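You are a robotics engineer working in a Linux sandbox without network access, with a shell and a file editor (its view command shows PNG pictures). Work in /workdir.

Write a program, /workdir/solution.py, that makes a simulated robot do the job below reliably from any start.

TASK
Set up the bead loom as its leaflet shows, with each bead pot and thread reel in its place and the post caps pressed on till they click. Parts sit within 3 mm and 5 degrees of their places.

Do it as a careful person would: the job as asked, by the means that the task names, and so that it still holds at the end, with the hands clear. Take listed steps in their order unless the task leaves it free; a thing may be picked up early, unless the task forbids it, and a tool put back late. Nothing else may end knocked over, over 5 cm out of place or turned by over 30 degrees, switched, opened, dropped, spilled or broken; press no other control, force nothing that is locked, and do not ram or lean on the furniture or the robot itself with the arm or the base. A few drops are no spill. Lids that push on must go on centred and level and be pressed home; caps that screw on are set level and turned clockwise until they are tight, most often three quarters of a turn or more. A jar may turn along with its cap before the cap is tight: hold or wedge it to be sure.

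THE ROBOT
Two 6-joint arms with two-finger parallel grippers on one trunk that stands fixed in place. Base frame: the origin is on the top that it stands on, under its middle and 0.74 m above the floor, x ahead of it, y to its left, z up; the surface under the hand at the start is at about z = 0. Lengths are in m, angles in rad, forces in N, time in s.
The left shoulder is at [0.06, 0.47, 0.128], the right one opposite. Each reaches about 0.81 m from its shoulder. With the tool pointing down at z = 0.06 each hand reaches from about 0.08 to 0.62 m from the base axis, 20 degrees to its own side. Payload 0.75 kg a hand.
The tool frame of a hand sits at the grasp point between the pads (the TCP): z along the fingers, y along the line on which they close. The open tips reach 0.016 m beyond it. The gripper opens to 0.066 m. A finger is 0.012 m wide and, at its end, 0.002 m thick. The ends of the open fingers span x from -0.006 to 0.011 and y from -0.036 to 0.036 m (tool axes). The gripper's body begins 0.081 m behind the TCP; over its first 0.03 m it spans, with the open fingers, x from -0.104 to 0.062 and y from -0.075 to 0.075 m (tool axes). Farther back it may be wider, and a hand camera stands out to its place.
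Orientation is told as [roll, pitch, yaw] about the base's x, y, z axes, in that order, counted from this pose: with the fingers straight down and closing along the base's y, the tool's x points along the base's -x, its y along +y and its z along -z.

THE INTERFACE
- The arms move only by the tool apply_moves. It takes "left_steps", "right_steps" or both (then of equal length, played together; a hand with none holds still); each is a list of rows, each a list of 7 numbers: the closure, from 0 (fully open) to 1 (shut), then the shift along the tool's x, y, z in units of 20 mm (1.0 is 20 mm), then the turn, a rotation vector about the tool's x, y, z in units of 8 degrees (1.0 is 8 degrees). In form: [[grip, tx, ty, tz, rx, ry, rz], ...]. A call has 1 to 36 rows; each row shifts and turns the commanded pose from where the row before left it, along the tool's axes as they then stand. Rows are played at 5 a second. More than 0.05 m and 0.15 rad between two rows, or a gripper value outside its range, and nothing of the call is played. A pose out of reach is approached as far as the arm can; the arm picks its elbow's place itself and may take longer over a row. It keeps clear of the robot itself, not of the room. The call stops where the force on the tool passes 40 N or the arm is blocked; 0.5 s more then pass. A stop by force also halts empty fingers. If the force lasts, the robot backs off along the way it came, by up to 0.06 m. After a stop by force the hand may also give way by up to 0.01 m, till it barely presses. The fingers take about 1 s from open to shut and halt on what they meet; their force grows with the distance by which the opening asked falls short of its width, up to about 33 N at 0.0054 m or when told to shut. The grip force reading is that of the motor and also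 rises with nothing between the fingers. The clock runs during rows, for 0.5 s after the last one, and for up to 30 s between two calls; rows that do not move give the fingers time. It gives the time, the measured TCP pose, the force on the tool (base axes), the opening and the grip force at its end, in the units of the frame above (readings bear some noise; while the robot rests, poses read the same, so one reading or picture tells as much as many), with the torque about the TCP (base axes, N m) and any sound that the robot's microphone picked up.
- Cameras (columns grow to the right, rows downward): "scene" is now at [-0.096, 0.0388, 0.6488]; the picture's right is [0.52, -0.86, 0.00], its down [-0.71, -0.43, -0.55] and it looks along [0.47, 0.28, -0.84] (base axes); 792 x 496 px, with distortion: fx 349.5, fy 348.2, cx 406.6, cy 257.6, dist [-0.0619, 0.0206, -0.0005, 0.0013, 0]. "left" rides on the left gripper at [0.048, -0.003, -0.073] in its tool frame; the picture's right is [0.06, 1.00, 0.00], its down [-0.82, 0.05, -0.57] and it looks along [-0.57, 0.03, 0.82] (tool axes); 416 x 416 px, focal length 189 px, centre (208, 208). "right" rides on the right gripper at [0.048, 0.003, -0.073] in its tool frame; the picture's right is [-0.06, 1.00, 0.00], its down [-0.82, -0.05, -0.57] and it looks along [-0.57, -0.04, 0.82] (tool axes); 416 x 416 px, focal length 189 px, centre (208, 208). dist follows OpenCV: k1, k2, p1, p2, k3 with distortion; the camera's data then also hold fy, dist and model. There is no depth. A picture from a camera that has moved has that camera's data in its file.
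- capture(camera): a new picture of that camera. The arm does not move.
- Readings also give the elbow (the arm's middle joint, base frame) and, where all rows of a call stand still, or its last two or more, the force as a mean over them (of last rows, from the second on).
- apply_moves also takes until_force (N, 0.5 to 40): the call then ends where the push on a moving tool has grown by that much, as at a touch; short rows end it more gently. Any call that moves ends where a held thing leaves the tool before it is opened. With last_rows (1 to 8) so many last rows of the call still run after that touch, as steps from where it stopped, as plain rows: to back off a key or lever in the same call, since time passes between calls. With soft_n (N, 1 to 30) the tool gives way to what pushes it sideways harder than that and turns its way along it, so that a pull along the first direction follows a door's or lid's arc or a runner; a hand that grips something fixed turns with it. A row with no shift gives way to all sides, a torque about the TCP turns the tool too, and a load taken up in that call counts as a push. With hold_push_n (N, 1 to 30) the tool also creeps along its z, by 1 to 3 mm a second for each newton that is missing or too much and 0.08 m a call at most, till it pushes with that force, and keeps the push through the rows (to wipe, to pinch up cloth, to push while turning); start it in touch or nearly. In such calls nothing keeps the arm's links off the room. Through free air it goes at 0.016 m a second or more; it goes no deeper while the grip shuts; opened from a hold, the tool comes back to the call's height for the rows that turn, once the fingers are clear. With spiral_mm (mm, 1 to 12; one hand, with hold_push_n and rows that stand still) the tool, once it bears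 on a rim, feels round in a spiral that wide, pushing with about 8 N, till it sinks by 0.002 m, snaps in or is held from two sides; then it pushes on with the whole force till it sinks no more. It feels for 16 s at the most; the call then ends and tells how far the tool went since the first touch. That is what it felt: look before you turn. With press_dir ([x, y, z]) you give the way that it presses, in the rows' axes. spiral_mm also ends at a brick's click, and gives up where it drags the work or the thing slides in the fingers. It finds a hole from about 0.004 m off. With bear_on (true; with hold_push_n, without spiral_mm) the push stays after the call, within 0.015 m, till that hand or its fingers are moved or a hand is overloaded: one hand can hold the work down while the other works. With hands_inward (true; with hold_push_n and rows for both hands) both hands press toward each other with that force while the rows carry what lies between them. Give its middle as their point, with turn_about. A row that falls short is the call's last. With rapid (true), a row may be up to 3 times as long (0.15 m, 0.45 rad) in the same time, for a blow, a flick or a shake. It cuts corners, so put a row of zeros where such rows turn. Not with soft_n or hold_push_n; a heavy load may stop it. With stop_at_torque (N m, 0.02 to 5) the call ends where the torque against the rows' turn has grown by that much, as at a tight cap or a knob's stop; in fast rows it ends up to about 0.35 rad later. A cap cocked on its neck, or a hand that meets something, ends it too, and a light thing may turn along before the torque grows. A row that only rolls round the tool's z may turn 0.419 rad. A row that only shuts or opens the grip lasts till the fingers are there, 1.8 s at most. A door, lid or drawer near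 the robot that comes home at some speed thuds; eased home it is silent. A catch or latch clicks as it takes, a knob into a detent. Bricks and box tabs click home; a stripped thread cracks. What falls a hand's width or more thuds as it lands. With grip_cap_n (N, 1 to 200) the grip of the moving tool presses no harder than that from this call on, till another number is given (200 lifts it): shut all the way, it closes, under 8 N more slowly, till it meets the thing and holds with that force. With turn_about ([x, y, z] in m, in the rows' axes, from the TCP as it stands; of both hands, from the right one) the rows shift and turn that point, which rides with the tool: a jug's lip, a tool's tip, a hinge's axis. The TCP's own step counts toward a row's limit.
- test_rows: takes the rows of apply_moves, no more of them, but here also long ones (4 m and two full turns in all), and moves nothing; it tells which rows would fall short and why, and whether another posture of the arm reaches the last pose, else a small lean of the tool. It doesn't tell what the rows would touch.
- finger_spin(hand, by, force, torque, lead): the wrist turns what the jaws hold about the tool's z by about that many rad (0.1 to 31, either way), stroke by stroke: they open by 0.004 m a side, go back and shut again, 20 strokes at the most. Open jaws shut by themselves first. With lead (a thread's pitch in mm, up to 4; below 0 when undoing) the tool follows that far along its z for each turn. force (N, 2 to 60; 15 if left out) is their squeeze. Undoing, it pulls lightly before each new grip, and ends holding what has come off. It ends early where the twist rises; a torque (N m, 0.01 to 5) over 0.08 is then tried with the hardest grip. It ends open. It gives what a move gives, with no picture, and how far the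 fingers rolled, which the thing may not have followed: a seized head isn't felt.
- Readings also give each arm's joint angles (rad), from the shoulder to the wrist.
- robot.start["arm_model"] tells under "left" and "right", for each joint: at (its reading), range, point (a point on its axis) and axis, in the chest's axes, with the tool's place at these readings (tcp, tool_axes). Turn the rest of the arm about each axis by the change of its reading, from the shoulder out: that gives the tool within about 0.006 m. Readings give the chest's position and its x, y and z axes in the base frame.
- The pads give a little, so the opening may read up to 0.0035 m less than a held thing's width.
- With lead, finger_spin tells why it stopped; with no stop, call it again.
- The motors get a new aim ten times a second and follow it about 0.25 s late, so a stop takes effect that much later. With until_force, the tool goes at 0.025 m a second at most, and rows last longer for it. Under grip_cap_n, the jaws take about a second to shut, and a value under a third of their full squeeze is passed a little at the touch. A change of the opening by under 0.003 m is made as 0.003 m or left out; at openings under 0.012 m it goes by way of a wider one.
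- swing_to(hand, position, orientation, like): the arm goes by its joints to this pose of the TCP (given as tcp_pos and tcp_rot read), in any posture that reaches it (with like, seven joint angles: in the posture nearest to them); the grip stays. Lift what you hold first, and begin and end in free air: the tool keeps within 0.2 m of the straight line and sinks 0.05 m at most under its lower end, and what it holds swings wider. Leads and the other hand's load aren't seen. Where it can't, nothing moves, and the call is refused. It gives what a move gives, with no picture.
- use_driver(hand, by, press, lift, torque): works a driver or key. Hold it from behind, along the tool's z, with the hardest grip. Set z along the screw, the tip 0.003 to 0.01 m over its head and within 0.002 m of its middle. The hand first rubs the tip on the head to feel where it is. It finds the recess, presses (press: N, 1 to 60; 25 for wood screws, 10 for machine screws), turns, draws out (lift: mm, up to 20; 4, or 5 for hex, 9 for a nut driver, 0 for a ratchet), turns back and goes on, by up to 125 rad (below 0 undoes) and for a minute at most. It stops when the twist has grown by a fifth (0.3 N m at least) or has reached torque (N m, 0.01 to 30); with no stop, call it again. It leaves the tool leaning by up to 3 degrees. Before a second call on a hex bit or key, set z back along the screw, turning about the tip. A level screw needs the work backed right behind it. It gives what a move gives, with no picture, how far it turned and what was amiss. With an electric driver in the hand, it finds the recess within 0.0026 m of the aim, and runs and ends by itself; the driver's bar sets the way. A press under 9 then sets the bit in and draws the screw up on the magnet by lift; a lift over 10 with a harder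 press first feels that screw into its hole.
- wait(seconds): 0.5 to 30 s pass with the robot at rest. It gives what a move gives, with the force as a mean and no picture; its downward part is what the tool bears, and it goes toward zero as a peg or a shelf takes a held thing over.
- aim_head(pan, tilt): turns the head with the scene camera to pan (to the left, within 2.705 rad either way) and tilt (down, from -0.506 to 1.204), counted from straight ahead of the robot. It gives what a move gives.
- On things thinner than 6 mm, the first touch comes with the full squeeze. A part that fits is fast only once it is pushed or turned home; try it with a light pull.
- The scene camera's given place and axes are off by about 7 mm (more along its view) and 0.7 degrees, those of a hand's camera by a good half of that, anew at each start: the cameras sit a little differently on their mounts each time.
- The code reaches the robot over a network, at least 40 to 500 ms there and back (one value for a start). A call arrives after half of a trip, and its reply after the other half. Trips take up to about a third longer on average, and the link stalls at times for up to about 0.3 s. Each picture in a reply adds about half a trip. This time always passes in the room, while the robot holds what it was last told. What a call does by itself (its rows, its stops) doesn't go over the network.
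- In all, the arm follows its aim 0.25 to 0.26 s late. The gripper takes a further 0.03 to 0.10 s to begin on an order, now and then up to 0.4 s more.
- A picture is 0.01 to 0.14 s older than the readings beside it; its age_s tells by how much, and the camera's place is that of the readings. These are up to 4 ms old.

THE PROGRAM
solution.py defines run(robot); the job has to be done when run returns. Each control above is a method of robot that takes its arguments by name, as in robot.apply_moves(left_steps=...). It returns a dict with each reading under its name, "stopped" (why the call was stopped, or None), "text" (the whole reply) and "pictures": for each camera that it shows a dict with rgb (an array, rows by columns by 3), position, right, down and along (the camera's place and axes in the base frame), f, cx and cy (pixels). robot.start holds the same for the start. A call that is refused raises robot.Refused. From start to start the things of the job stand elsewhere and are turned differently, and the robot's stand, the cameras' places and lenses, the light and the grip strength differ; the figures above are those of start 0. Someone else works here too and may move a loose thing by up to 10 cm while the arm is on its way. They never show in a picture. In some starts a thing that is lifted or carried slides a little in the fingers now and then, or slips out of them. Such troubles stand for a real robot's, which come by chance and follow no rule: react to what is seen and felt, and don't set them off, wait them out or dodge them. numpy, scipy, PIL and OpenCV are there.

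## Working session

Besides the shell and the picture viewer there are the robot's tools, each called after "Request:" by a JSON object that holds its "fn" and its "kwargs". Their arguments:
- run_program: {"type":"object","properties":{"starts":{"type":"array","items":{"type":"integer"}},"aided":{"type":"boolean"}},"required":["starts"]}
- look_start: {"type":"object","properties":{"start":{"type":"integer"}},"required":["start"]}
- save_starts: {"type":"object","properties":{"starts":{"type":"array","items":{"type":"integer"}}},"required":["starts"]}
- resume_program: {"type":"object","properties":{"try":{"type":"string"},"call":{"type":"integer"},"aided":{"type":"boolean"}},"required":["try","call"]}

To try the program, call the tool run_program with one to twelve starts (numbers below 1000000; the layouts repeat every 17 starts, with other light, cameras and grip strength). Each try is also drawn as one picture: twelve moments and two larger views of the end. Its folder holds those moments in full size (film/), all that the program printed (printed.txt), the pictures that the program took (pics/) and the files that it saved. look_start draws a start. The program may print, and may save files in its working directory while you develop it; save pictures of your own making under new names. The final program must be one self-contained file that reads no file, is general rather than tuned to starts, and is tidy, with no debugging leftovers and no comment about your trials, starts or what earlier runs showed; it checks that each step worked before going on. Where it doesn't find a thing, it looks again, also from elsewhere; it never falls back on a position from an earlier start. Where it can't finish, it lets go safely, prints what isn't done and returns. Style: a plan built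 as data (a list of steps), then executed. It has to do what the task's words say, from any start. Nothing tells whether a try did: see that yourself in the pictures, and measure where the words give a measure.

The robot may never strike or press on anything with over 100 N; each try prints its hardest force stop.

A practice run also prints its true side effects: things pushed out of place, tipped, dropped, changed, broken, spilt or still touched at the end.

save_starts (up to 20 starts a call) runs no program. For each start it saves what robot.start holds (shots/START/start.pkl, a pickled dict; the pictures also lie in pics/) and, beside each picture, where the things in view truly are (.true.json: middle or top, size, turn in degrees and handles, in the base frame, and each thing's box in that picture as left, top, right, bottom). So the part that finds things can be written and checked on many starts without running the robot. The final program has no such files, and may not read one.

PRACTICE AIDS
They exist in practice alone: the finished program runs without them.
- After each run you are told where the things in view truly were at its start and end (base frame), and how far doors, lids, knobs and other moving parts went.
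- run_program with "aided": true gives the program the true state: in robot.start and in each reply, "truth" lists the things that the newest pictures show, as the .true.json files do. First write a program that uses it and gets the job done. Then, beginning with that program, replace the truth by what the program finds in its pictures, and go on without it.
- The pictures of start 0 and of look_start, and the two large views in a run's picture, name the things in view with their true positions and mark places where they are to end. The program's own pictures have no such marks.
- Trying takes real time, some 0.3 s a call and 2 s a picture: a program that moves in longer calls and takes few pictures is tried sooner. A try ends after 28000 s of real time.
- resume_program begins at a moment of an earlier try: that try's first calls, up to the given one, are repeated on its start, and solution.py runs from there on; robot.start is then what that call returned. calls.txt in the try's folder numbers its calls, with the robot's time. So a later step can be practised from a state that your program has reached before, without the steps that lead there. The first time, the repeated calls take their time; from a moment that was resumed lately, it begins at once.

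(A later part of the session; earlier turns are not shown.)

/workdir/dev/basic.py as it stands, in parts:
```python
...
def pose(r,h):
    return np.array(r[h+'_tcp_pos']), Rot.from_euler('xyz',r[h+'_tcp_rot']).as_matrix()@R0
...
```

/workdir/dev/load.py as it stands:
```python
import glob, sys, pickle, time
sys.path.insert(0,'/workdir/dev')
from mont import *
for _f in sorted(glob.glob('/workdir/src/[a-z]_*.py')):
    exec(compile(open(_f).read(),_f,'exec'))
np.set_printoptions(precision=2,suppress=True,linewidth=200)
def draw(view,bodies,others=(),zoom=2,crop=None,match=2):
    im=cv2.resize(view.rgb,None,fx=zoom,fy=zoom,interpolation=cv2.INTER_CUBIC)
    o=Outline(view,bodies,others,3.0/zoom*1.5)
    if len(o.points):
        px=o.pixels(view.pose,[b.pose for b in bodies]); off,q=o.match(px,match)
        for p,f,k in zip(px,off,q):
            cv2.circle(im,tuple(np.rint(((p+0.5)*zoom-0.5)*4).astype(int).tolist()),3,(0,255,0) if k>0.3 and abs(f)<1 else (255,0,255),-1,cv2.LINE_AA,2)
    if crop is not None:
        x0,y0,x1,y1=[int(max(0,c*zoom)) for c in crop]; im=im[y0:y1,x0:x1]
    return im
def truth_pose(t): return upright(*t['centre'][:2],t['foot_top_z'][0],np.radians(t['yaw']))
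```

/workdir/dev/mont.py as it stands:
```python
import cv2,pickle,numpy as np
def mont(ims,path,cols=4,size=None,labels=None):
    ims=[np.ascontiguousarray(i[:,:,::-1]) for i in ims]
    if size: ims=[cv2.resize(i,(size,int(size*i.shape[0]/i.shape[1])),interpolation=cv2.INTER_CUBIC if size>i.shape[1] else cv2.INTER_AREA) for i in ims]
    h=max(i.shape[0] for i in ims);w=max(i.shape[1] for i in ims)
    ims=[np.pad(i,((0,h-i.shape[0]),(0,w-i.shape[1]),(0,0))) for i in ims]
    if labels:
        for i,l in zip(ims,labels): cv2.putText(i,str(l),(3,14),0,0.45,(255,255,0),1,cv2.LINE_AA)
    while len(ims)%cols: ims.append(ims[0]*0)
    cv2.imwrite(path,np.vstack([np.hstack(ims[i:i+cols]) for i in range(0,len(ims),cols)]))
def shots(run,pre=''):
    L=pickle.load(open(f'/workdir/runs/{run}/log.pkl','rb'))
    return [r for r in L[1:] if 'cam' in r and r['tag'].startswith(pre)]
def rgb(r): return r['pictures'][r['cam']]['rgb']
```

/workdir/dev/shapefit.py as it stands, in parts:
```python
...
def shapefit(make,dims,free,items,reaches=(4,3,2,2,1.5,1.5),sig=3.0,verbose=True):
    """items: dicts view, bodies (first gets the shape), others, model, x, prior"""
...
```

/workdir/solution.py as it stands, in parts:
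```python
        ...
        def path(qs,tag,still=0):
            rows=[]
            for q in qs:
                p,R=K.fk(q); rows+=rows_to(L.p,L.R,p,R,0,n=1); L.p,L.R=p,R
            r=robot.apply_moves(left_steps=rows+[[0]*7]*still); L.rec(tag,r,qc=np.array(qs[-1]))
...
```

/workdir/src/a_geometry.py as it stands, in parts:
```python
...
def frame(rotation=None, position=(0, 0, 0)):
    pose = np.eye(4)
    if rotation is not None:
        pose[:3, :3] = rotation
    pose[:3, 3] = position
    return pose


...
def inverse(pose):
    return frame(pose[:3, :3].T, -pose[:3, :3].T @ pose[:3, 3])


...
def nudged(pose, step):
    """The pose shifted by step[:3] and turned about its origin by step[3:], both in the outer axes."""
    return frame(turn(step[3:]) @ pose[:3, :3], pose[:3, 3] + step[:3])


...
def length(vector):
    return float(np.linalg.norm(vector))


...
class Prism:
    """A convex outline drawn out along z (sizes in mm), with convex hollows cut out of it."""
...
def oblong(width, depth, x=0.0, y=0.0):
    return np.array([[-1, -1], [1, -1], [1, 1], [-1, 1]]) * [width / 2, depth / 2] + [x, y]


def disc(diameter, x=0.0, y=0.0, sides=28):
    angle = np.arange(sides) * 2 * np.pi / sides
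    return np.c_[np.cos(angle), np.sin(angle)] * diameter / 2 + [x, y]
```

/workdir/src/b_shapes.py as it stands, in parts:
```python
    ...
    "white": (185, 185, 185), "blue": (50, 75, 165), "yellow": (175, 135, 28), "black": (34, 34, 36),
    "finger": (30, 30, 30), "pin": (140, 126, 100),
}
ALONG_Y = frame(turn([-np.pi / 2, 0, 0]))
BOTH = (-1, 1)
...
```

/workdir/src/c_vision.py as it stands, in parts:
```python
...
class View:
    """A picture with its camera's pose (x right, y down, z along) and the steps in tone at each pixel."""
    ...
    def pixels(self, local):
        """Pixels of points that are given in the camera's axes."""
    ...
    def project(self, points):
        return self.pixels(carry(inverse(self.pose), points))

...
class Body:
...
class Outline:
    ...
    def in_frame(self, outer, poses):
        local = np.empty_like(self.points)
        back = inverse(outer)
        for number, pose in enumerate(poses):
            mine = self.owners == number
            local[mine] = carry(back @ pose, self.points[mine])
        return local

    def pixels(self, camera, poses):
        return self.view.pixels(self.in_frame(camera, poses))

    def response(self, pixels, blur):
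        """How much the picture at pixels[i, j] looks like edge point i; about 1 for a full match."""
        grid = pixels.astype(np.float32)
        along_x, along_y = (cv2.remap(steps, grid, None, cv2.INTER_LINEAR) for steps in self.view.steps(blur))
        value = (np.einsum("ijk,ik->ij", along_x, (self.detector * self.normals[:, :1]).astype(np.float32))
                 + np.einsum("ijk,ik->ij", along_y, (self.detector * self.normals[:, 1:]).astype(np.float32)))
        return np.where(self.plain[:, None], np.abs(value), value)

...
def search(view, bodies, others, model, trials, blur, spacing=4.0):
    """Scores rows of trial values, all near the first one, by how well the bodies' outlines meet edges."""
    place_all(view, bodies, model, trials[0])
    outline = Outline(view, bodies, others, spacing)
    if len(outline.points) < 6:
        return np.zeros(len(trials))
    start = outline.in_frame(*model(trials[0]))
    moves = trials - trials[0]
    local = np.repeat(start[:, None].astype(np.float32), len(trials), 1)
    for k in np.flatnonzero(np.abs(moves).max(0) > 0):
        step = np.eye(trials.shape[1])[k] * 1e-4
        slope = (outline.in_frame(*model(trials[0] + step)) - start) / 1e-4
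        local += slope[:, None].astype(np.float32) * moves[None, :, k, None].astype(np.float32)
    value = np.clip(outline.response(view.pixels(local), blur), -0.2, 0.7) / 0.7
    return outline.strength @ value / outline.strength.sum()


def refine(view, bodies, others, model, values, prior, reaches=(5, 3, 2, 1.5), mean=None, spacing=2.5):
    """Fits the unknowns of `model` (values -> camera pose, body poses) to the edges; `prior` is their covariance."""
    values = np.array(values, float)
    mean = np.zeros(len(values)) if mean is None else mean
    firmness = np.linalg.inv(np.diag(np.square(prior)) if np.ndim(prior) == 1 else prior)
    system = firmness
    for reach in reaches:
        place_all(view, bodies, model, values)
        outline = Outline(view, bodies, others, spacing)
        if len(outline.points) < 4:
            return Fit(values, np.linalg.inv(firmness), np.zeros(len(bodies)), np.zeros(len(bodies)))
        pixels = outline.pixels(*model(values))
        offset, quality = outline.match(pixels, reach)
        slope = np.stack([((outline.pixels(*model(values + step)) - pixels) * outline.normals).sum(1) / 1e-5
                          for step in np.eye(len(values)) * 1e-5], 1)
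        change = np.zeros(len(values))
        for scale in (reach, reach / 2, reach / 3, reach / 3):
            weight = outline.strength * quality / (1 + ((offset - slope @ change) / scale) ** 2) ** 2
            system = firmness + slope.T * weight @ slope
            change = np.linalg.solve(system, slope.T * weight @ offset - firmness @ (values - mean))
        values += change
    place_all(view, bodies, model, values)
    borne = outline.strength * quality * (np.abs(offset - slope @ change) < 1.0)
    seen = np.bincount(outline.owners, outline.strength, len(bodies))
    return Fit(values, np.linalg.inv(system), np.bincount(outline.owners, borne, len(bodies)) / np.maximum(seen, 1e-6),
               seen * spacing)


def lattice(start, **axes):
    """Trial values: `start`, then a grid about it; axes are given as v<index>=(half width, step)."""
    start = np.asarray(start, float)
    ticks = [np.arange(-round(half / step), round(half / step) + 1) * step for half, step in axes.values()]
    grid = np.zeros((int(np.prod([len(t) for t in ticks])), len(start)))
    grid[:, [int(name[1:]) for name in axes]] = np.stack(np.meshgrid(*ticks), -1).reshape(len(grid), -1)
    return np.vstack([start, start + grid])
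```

View /workdir/tmp/a.png

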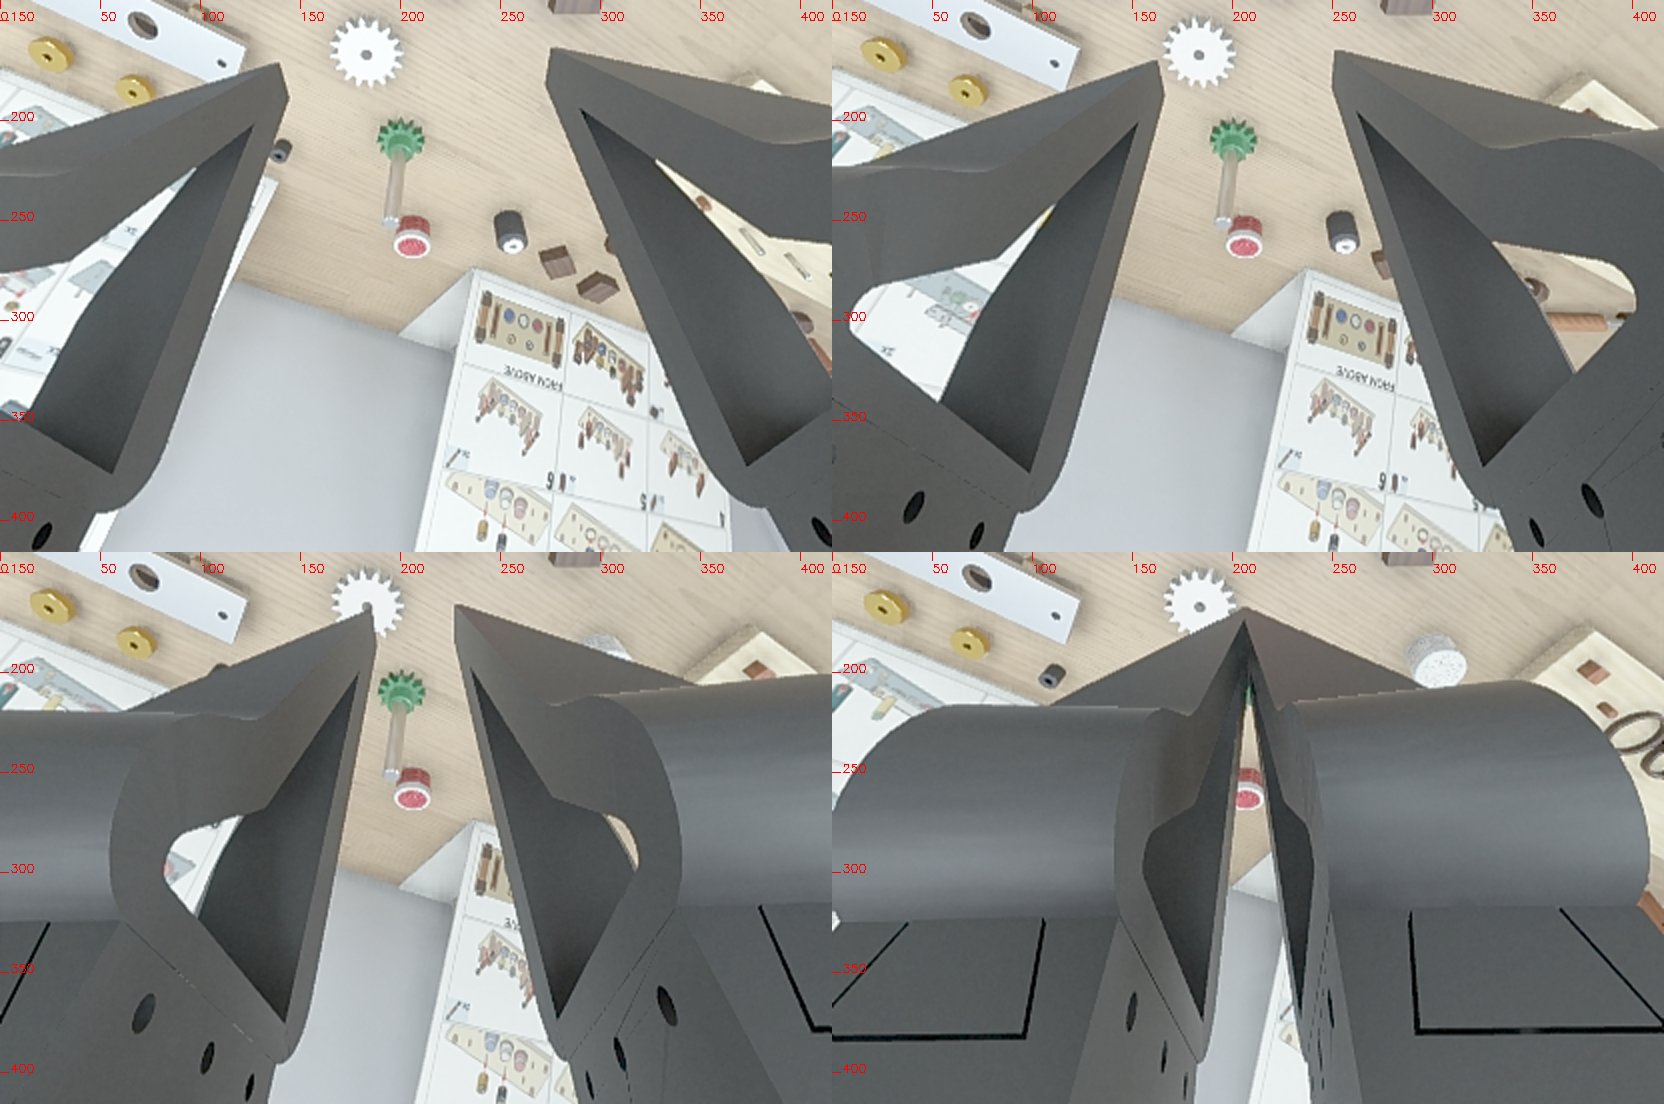

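```bash
cd /workdir; cat > /tmp/v.py <<'E'
import sys; sys.path.insert(0,'/workdir/dev')
from load import *
import basic
from scipy.optimize import least_squares
S=shots('008_start10','finger')[4:8]
r=S[0]; v=View(r['pictures']['right']); p,R=basic.pose(r,'right'); M=inverse(frame(R,p))@v.told_pose
print((M[:3,3]*1000), M[:3,:3].round(4).tolist(), v.focal, v.centre)
v.pose=M
W=[66,43,20,0]
pts={'A':(-1,[(279,63),(325,60),(371,57),(411,55)]),'B':(-1,[(289,98),(332,94),(376,92),None]),'C':(-1,[(253,124),(306,121),(359,118),None]),
'D':(-1,[(113,473),(199,471),(285,470),(370,468)]),'E':(-1,[(163,462),(236,458),(308,455),None]),'F':(-1,[(70,175),(166,171),(258,168),(358,164)]),'G':(-1,[None,None,(210,162),(328,156)]),'H':(-1,[None,None,(110,308),(282,308)]),
'I':(-1,[(100,513),(190,512),(280,511),(368,510)]),'K':(-1,[None,None,(124,372),(288,364)]),
'A2':(1,[(551,48),(503,50),(455,52),(413,55)]),'B2':(1,[(546,85),(500,88),(454,90),None]),'C2':(1,[(581,109),(526,112),(471,115),None]),'D2':(1,[(747,467),(652,467),(557,467),(472,467)]),
'F2':(1,[(765,145),(658,150),(553,153),(452,160)])}
for k,(s,P) in pts.items():
    def f(x):
        return np.concatenate([v.project(np.array([x[0],x[1]+s*w/2,x[2]])*1e-3)-(np.array(q)/2-0.25+[0,140]) for w,q in zip(W,P) if q])
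    o=least_squares(f,[0,0,0.]); print(k,o.x,np.abs(o.fun).max().round(2))
E
python3 /tmp/v.py
```

```text
[ 47.97   2.72 -73.83] [[-0.0599, -0.8166, -0.5741], [0.9982, -0.0496, -0.0336], [-0.001, -0.5751, 0.8181]] [189.1 189.1] [207.5 207.5]
A [10.71 -0.49 13.82] 0.21
B [ 1.18 -0.33 13.31] 0.5
C [ 5.36 -1.82 -5.68] 0.14
D [-12.89  -6.96 -59.01] 1.81
E [-25.21  -8.26 -54.53] 1.07
F [ 21.58  -5.83 -40.94] 3.58
G [ 28.98  -5.67 -49.12] 0.08
H [ 28.33  -6.01 -61.84] 1.52
I [-14.34  -7.01 -62.5 ] 1.68
K [ 24.43  -6.25 -63.33] 0.79
A2 [11.39  0.08 12.15] 0.39
B2 [ 1.93 -0.2  10.85] 0.16
C2 [ 4.86  2.   -5.8 ] 0.09
D2 [-13.     6.27 -59.36] 1.39
F2 [ 21.91   5.59 -41.57] 2.32
```

```bash
cd /workdir; cat >> src/b_shapes.py <<'E'


def post_solids(d):
    slot = Prism(oblong(d["slot"], d["y"]), d["floor"], d["h"])
    return [Prism(oblong(d["x"], d["y"]), 0, d["h"], "cherry", hollows=[slot])]


def comb_solids(d):
    solids = [Prism(oblong(d["x"], d["y"]), 0, d["wood"], "cherry")]
    solids += [Prism(oblong(d["ex"], d["ey"], 0, a * d["eat"]), d["wood"], d["h"], "steel") for a in BOTH]
    solids.append(Prism(disc(d["spring"], 0, -d["sz"], 10), -d["eat"] + d["ey"] / 2, d["eat"] - d["ey"] / 2, "spring", ALONG_Y))
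    return solids


def roller_solids(d):
    z = -d["z"]
    solids = [Prism(disc(d["barrel"], 0, z, 20), -d["bl"], d["bl"], "barrel", ALONG_Y)]
    for low, middle, high in ((-d["end"], -d["knob_in"], -d["bl"]), (d["end"], d["knob_in"], d["bl"])):
        solids.append(Prism(disc(d["knob"], 0, z, 12), *sorted((low, middle)), "walnut", ALONG_Y))
        solids.append(Prism(disc(d["axle"], 0, z, 12), *sorted((middle, high)), "steel", ALONG_Y))
    return solids


def pot_solids(d, paint):
    return [Prism(disc(d["body"]), 0, d["lid_z"], paint), Prism(disc(d["lid"]), d["lid_z"], d["h"], "lid"),
            Prism(disc(d["window"]), d["h"], d["h"] + 0.1, paint)]


def reel_solids(d, paint):
    return [Prism(disc(d["body"]), d["low"], d["high"], paint),
            Prism(disc(d["core"], sides=20), 0, d["h"], "lid", hollows=[Prism(disc(d["hole"], sides=12), 0, d["h"])])]


def cap_solids(d):
    return [Prism(oblong(d["x"], d["y"]), 0, d["h"], "walnut")]


DIMS = dict(post=dict(x=26, y=22, h=64, slot=9.5, floor=38), comb=dict(x=22, y=96, wood=50, h=60, ex=10, ey=6, eat=42, spring=8, sz=55),
            roller=dict(z=11.5, barrel=18, bl=32, end=75, knob_in=61, knob=23, axle=8), pot=dict(body=34, lid=36, lid_z=22, h=28, window=30),
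            reel=dict(body=29, low=2, high=35, core=17, hole=7, h=38), cap=dict(x=34, y=30, h=16))
E
sed -i 's/"finger": (30, 30, 30),/"finger": (30, 30, 30), "spring": (90, 85, 82),/' src/b_shapes.py
cat > dev/t4.py <<'E'
exec(open('/workdir/dev/load.py').read()); exec(open('/workdir/dev/shapefit.py').read())
import basic
def kind_of(n): return [k for k in('cap','post','comb','roller','pot','reel') if k in n][0]
def maker(n):
    k=kind_of(n); f=globals()[k+'_solids']
    return (lambda d:f(d,n.split()[0])) if k in('pot','reel') else f
items={}
for run in ('008_start4','008_start10','008_start13','005_start14','005_start9'):
    for r in shots(run,'part'):
        if r['cam']=='scene': continue
        n=r['tag'][5:]; k=kind_of(n); v=View(r['pictures'][r['cam']])
        v.hidden=cv2.dilate(cv2.morphologyEx(((v.rgb.max(2)<75)&(np.arange(416)[:,None]>160)&(np.abs(np.arange(416)-208)>50)).astype(np.uint8),cv2.MORPH_OPEN,np.ones((9,9),np.uint8)),np.ones((9,9),np.uint8))
        T=[t for t in r['truth'] if t['name']==n]
        if not T: continue
        t=min(T,key=lambda t:length(np.array(t['centre'][:2])-r['cmd_p'][:2])); P=truth_pose(t)
        b=[Body(maker(n)(DIMS[k]),P)]; C=v.told_pose
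        model=lambda x,P=P,C=C:(C,[nudged(P,x)])
        tr=lattice(np.zeros(6),v0=(0.024,0.002),v1=(0.024,0.002),v2=(0.01,0.005),v5=(0.1,0.05))
        sc=search(v,b,[],model,tr,1.2); x=tr[sc.argmax()]
        pr=[0.03,0.03,0.01,0.03,0.03,0.08]
        f=refine(v,b,[],model,x,pr)
        items.setdefault(k,[]).append(dict(view=v,bodies=b,model=model,x=f.values,prior=pr,name=n,s=f.support[0]))
free=dict(post=['slot','floor','y'],comb=['x','wood','ex','ey','eat','spring','sz'],roller=['barrel','bl','knob_in','knob','axle'],pot=['body','lid_z','window'],reel=['low','high','core','hole'],cap=['y','h'])
ims=[]
for k,I in items.items():
    print(k,[round(float(i['s']),2) for i in I])
    I=[i for i in I if i['s']>0.45]
    groups={k:I} if k not in('pot','reel') else {n:[i for i in I if i['name']==n] for n in {i['name'] for i in I}}
    for n,G in groups.items():
        print(' ',n,len(G),end=' '); shapefit(maker(G[0]['name']),DIMS[k],free[k],G,(3,2,2,1.5,1.5))
    for i in (I[0],I[-1]):
        c=i['view'].project(i['bodies'][0].pose[:3,3]+[0,0,0.02]); h=100 if k=='roller' else 70 if k=='comb' else 45
        ims.append(cv2.resize(draw(i['view'],i['bodies'],zoom=4,crop=(c[0]-h,c[1]-h,c[0]+h,c[1]+h)),(420,420),interpolation=cv2.INTER_AREA))
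mont(ims,'/workdir/tmp/a.png',4)
E
time python3 dev/t4.py
```

```text
post [0.93, 0.93, 0.91, 0.89, 0.92, 0.94, 0.9, 0.9, 0.99, 0.98, 0.95, 0.99, 0.85, 0.88, 0.81, 0.84]
  post 16 support 0.91 slot=9.18(0.11) floor=37.30(0.47) y=21.78(0.12)
roller [0.59, 0.65, 0.52, 0.58, 0.54, 0.51, 0.61, 0.58, 0.0, 0.0, 0.0, 0.0, 0.0, 0.0, 0.0, 0.0]
  roller 8 support 0.88 barrel=20.09(0.10) bl=33.28(0.09) knob_in=60.17(0.09) knob=23.65(0.12) axle=6.76(0.10)
comb [0.55, 0.53, 0.59, 0.47, 0.76, 0.53, 0.55, 0.52, 0.61, 0.48, 0.44, 0.58, 0.63, 0.6, 0.56, 0.62]
  comb 15 support 0.71 x=21.81(0.09) wood=51.74(0.28) ex=9.44(0.15) ey=5.85(0.14) eat=43.02(0.10) spring=6.52(0.06) sz=56.76(0.29)
reel [0.72, 0.58, 0.71, 0.72]
  black thread reel 2 support 0.95 low=2.32(2.21) high=33.88(0.64) core=18.64(0.33) hole=6.89(0.48)
  yellow thread reel 2 support 0.83 low=5.15(2.29) high=33.96(0.72) core=18.22(0.38) hole=5.85(1.00)
pot [0.74, 0.79, 0.78, 0.9, 0.75, 0.85, 0.79, 0.88, 0.79, 0.76]
  white bead pot 6 support 0.90 body=35.84(0.55) lid_z=22.00(3.00) window=30.00(3.00)
  blue bead pot 2 support 0.77 body=35.76(1.02) lid_z=21.71(2.81) window=29.28(0.23)
  red bead pot 2 support 0.86 body=33.98(1.18) lid_z=20.40(1.37) window=28.74(0.23)
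cap [0.79, 0.74, 0.98, 0.96, 0.87, 0.74, 0.81, 0.68, 0.0, 0.0, 0.0, 0.0, 0.46, 0.24, 0.66, 0.47]
  cap 11 support 0.74 y=30.00(0.16) h=15.45(0.88)
real	0m15.684s
user	0m20.573s
sys	0m1.574s
```

View /workdir/tmp/a.png

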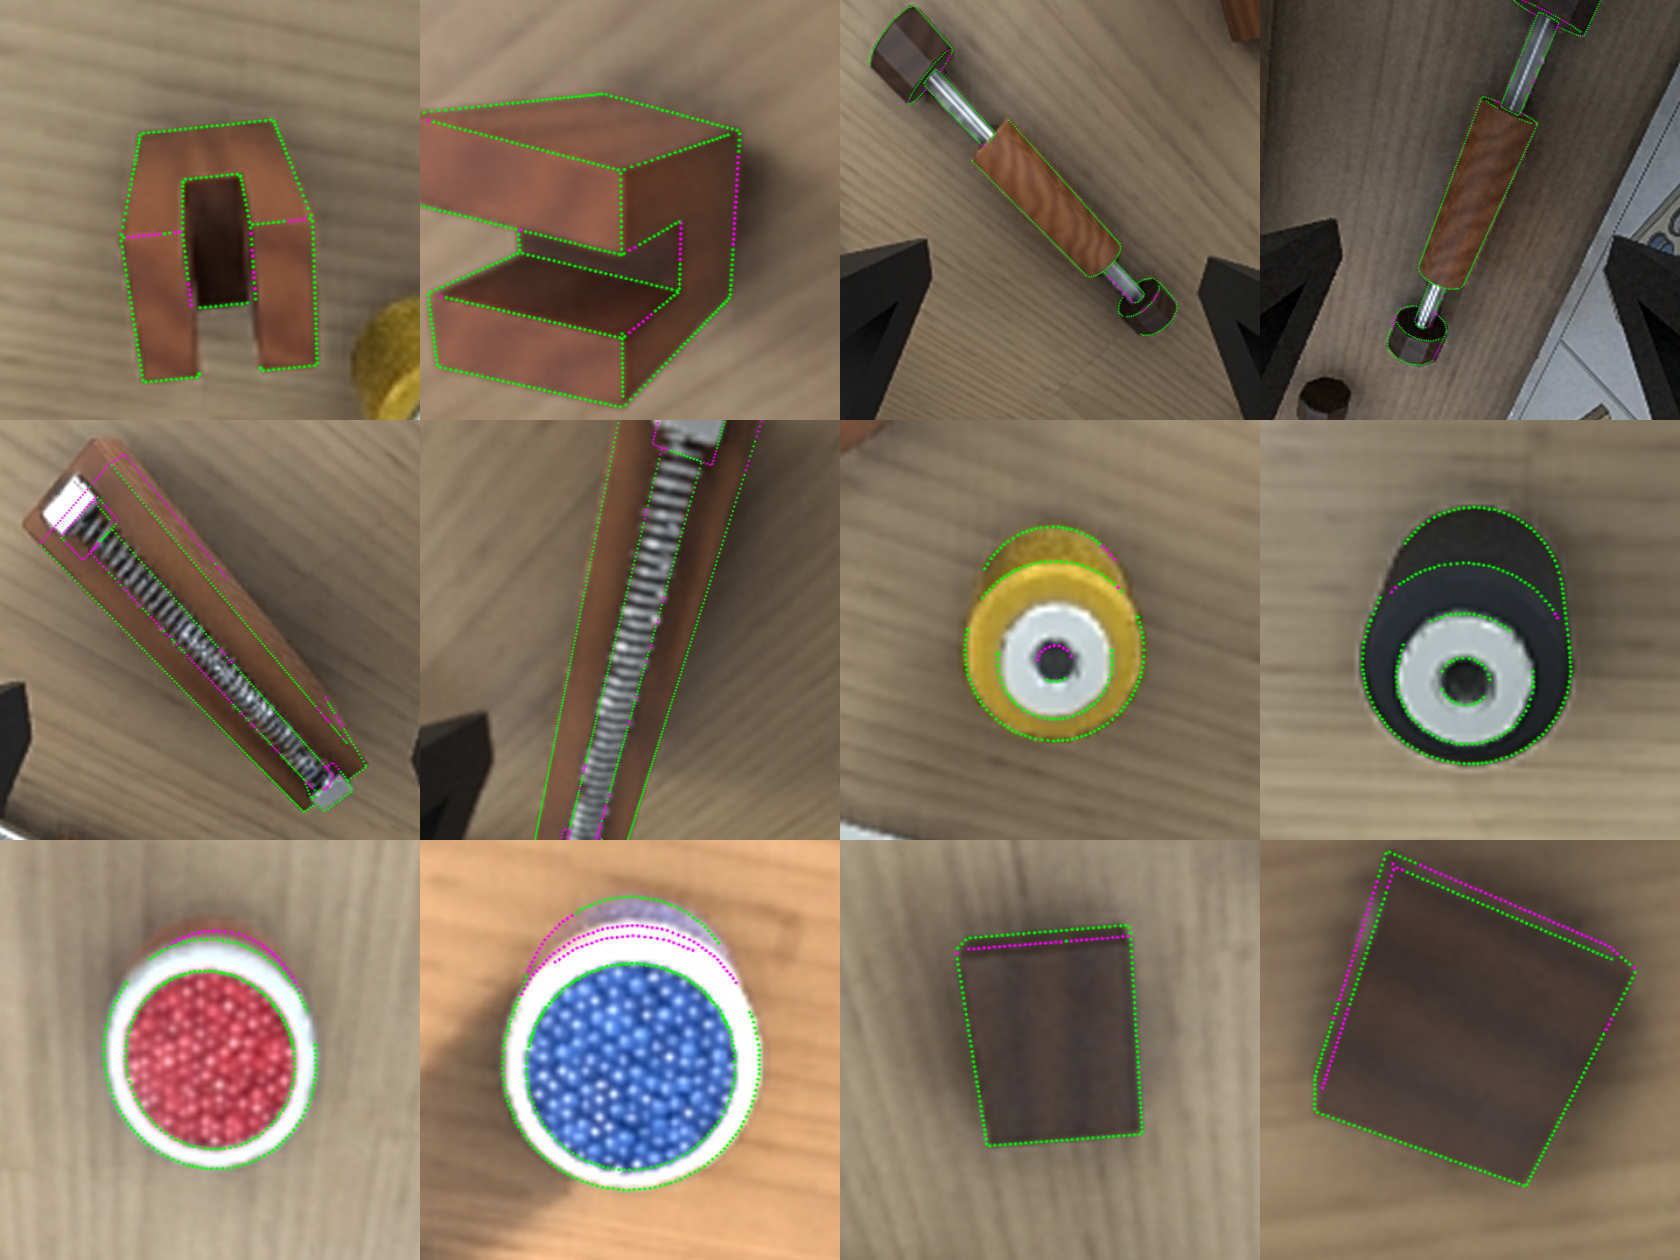

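```bash
cd /workdir; cat > /tmp/v.py <<'E'
import sys; sys.path.insert(0,'/workdir/dev')
from load import *
S=shots('008_start10','part'); ims=[]
ims+= [rgb(S[2])[80:300,196:416],rgb(S[10])[60:190,286:416],rgb(S[12])[0:130,40:170],rgb(S[12])[40:170,286:416]]
S=shots('005_start14',''); print([(i,r['tag']) for i,r in enumerate(S)])
for r in S:
    if r['tag'].startswith(('grip','held')) and r['cam']!='scene' and len(ims)<12: ims.append(rgb(r)[60:380,48:368])
mont(ims,'/workdir/tmp/a.png',4,420)
E
python3 /tmp/v.py
```

```text
[(0, 'part slotted post'), (1, 'part slotted post'), (2, 'part slotted post'), (3, 'part slotted post'), (4, 'pre slotted post'), (5, 'grip slotted post'), (6, 'held slotted post'), (7, 'under slotted post'), (8, 'under slotted post'), (9, 'part warp comb'), (10, 'part warp comb'), (11, 'part warp comb'), (12, 'part warp comb'), (13, 'pre warp comb'), (14, 'grip warp comb'), (15, 'held warp comb'), (16, 'under warp comb'), (17, 'under warp comb'), (18, 'part thread reel'), (19, 'part thread reel'), (20, 'part thread reel'), (21, 'part thread reel'), (22, 'pre thread reel'), (23, 'grip thread reel'), (24, 'held thread reel'), (25, 'under thread reel'), (26, 'under thread reel'), (27, 'part bead pot'), (28, 'part bead pot'), (29, 'part bead pot'), (30, 'part bead pot'), (31, 'pre bead pot'), (32, 'grip bead pot'), (33, 'held bead pot'), (34, 'under bead pot'), (35, 'under bead pot'), (36, 'part post cap'), (37, 'part post cap'), (38, 'part post cap'), (39, 'part post cap'), (40, 'pre post cap'), (41, 'grip post cap'), (42, 'held post cap'), (43, 'under post cap'), (44, 'under post cap'), (45, 'part warp roller'), (46, 'part warp roller'), (47, 'part warp roller'), (48, 'part warp roller'), (49, 'pre warp roller'), (50, 'grip warp roller'), (51, 'held warp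 roller'), (52, 'under warp roller'), (53, 'under warp roller')]
```

View /workdir/tmp/a.png

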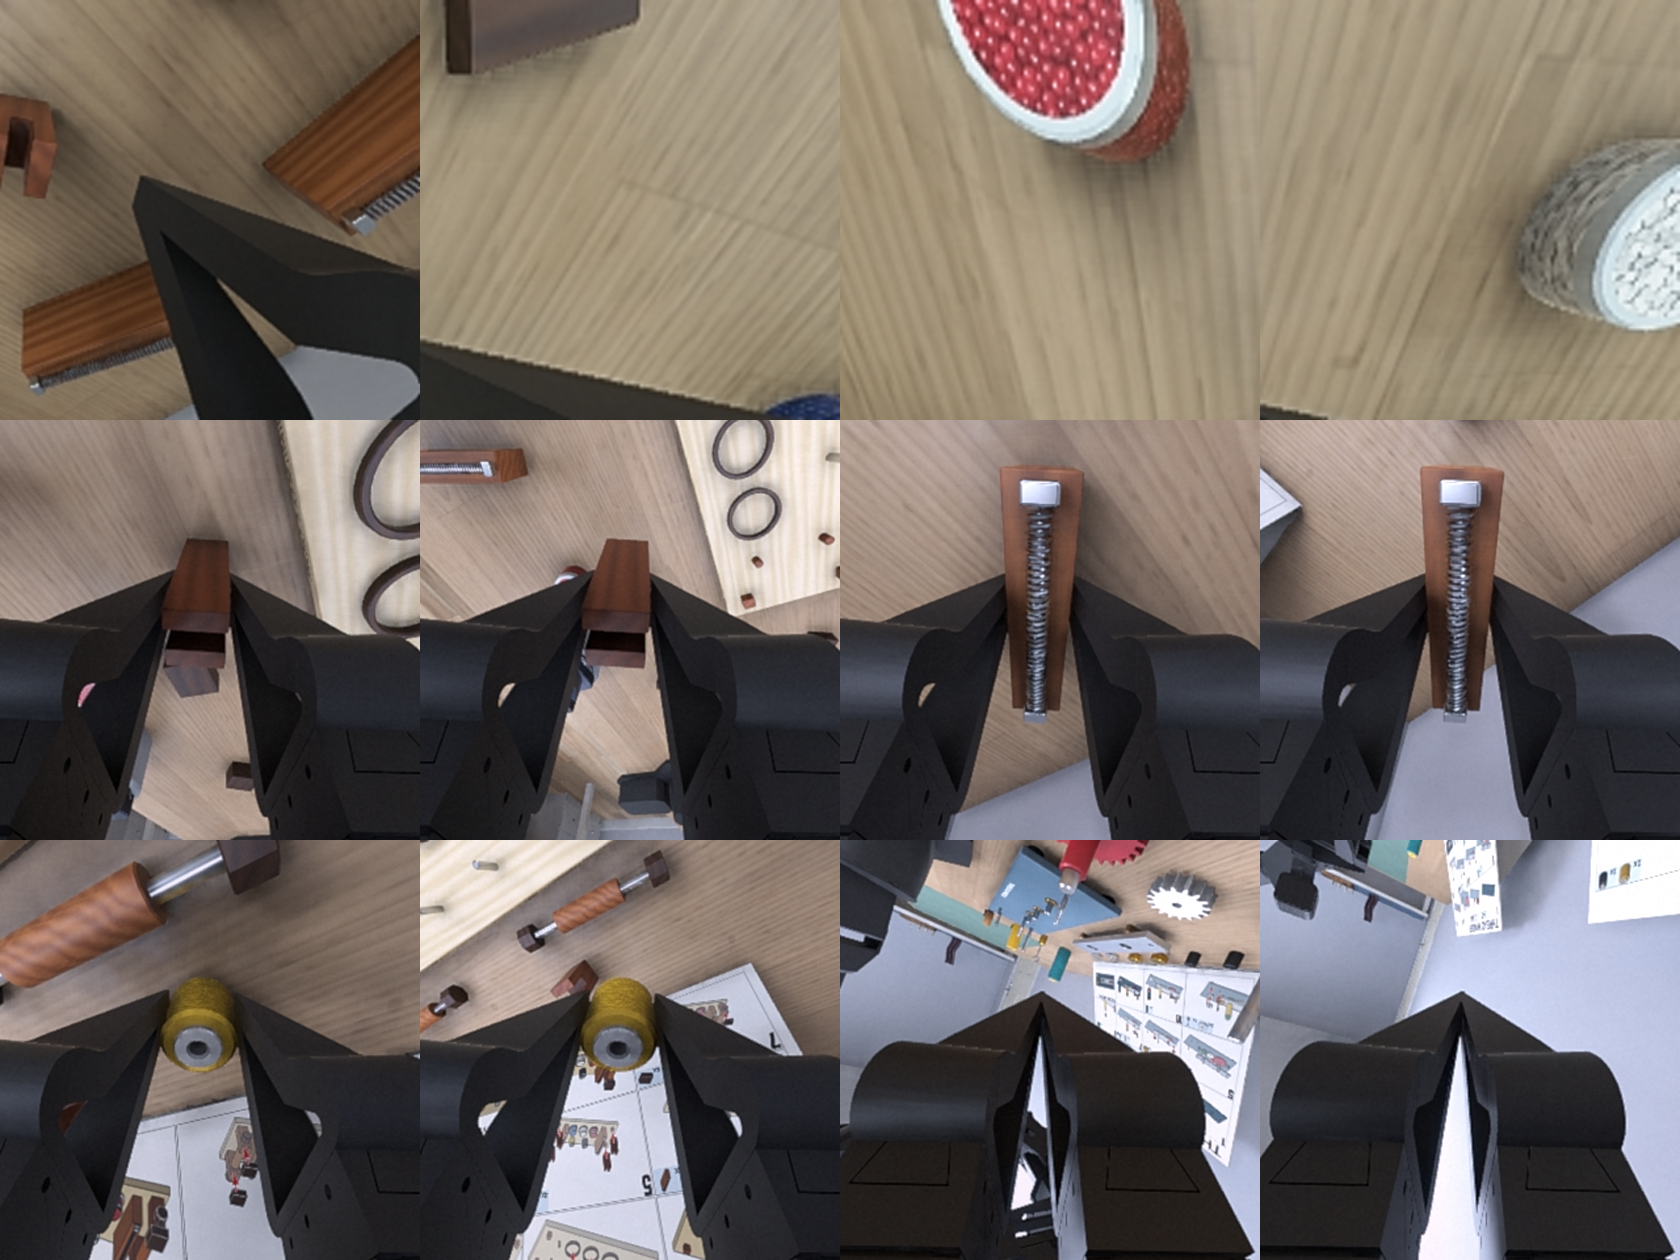

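```bash
cd /workdir; cat > dev/t5.py <<'E'
exec(open('/workdir/dev/t4.py').read().split("free=dict")[0].replace("if r['cam']=='scene': continue","if r['cam']=='scene' or 'comb' not in r['tag']: continue"))
I=items['comb']
for wood in (44,47,50):
    d=dict(DIMS['comb'],wood=wood,ex=9.5,eat=43,spring=6.5,sz=55)
    for i in I:
        i['bodies'][0].solids=comb_solids(d); x=np.zeros(6)
        for tr,bl in((dict(v0=(0.024,0.002),v1=(0.024,0.002),v2=(0.015,0.003),v5=(0.12,0.03)),1.2),(dict(v0=(0.004,0.001),v1=(0.004,0.001),v2=(0.006,0.002),v3=(0.04,0.02),v4=(0.04,0.02),v5=(0.03,0.015)),0.8)):
            tr=lattice(x,**tr); x=tr[search(i['view'],i['bodies'],[],i['model'],tr,bl).argmax()]
        i['x']=x
    d=shapefit(comb_solids,d,['x','wood','ex','ey','eat','spring','sz','h'],I,(4,3,3,2,2,1.5,1.5))
    print([round(float(i['fit'].support[0]),2) for i in I])
ims=[]
for i in I[::2]:
    c=i['view'].project(i['bodies'][0].pose[:3,3]+[0,0,0.04]); h=85
    ims.append(cv2.resize(draw(i['view'],i['bodies'],zoom=4,crop=(c[0]-h,c[1]-h,c[0]+h,c[1]+h)),(420,420),interpolation=cv2.INTER_AREA))
mont(ims,'/workdir/tmp/a.png',4)
E
time python3 dev/t5.py
```

```text
Traceback (most recent call last):
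  File "/workdir/dev/t5.py", line 8, in <module>
    tr=lattice(x,**tr); x=tr[search(i['view'],i['bodies'],[],i['model'],tr,bl).argmax()]
                             ~~~~~~^^^^^^^^^^^^^^^^^^^^^^^^^^^^^^^^^^^^^^^^^^^
  File "/workdir/src/c_vision.py", line 212, in search
    value = np.clip(outline.response(view.pixels(local), blur), -0.2, 0.7) / 0.7
                    ~~~~~~~~~~~~~~~~^^^^^^^^^^^^^^^^^^^^^^^^^^
  File "/workdir/src/c_vision.py", line 166, in response
    along_x, along_y = (cv2.remap(steps, grid, None, cv2.INTER_LINEAR) for steps in self.view.steps(blur))
    ^^^^^^^^^^^^^^^^
  File "/workdir/src/c_vision.py", line 166, in <genexpr>
    along_x, along_y = (cv2.remap(steps, grid, None, cv2.INTER_LINEAR) for steps in self.view.steps(blur))
                        ~~~~~~~~~^^^^^^^^^^^^^^^^^^^^^^^^^^^^^^^^^^^^^
cv2.error: OpenCV(4.12.0) /io/opencv/modules/imgproc/src/imgwarp.cpp:1713: error: (-215:Assertion failed) dst.cols < SHRT_MAX && dst.rows < SHRT_MAX && src.cols < SHRT_MAX && src.rows < SHRT_MAX in function 'remap'


real	0m6.552s
user	0m7.267s
sys	0m1.118s
```

View /workdir/tmp/a.png

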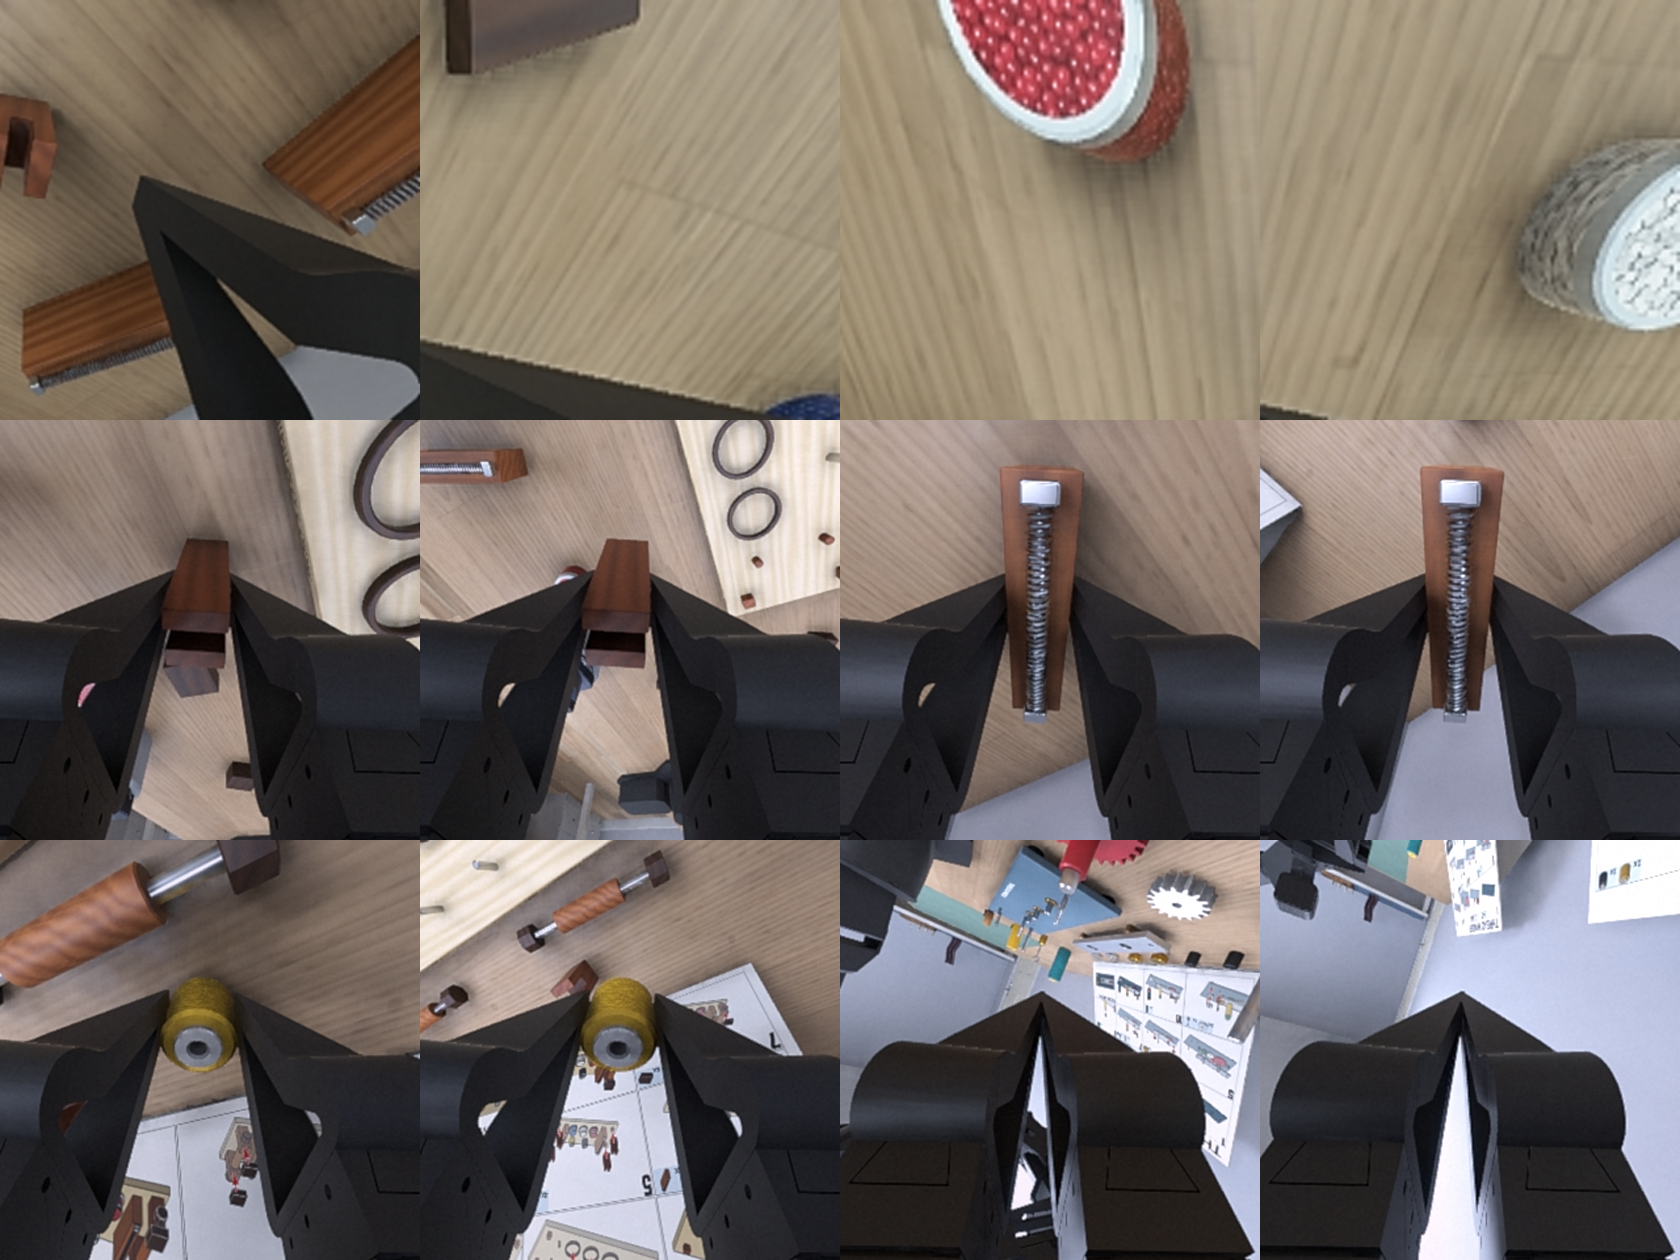

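```bash
cd /workdir; python3 - <<'E'
s=open('src/c_vision.py').read()
old=s[s.index("    start = outline.in_frame(*model(trials[0]))"):s.index("def refine")]
new='''    start = outline.in_frame(*model(trials[0]))
    slopes = np.stack([(outline.in_frame(*model(trials[0] + step)) - start) / 1e-4
                       for step in np.eye(trials.shape[1]) * 1e-4], 1).astype(np.float32)
    scores = []
    for moves in np.array_split(trials - trials[0], 1 + len(trials) * len(start) // 100000):
        local = start[:, None].astype(np.float32) + moves.astype(np.float32) @ slopes
        scores.append(outline.strength @ np.clip(outline.response(view.pixels(local), blur), -0.2, 0.7))
    return np.concatenate(scores) / (0.7 * outline.strength.sum())


'''
open('src/c_vision.py','w').write(s.replace(old,new))
E
sed -i 's/v0=(0.024,0.002),v1=(0.024,0.002),v2=(0.015,0.003),v5=(0.12,0.03)/v0=(0.021,0.003),v1=(0.021,0.003),v2=(0.012,0.004),v5=(0.12,0.04)/' dev/t5.py; time python3 dev/t5.py
```

```text
support 0.71 x=21.65(0.08) wood=50.11(0.87) ex=9.23(0.15) ey=5.55(0.11) eat=43.27(0.09) spring=6.38(0.06) sz=55.23(0.92) h=58.43(0.91)
[0.69, 0.73, 0.83, 0.63, 0.85, 0.79, 0.76, 0.8, 0.72, 0.75, 0.73, 0.67, 0.57, 0.61, 0.6, 0.69]
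support 0.72 x=21.56(0.08) wood=50.47(0.87) ex=9.43(0.14) ey=5.53(0.10) eat=43.34(0.08) spring=6.38(0.06) sz=55.48(0.92) h=58.50(0.91)
[0.68, 0.74, 0.82, 0.63, 0.84, 0.78, 0.74, 0.8, 0.71, 0.76, 0.79, 0.75, 0.57, 0.61, 0.61, 0.69]
support 0.72 x=21.56(0.08) wood=50.98(0.87) ex=9.37(0.14) ey=5.49(0.10) eat=43.38(0.08) spring=6.40(0.06) sz=55.93(0.93) h=58.96(0.91)
[0.69, 0.73, 0.82, 0.67, 0.84, 0.78, 0.75, 0.79, 0.7, 0.75, 0.8, 0.75, 0.57, 0.59, 0.6, 0.69]
real	0m39.931s
user	0m39.796s
sys	0m0.324s
```

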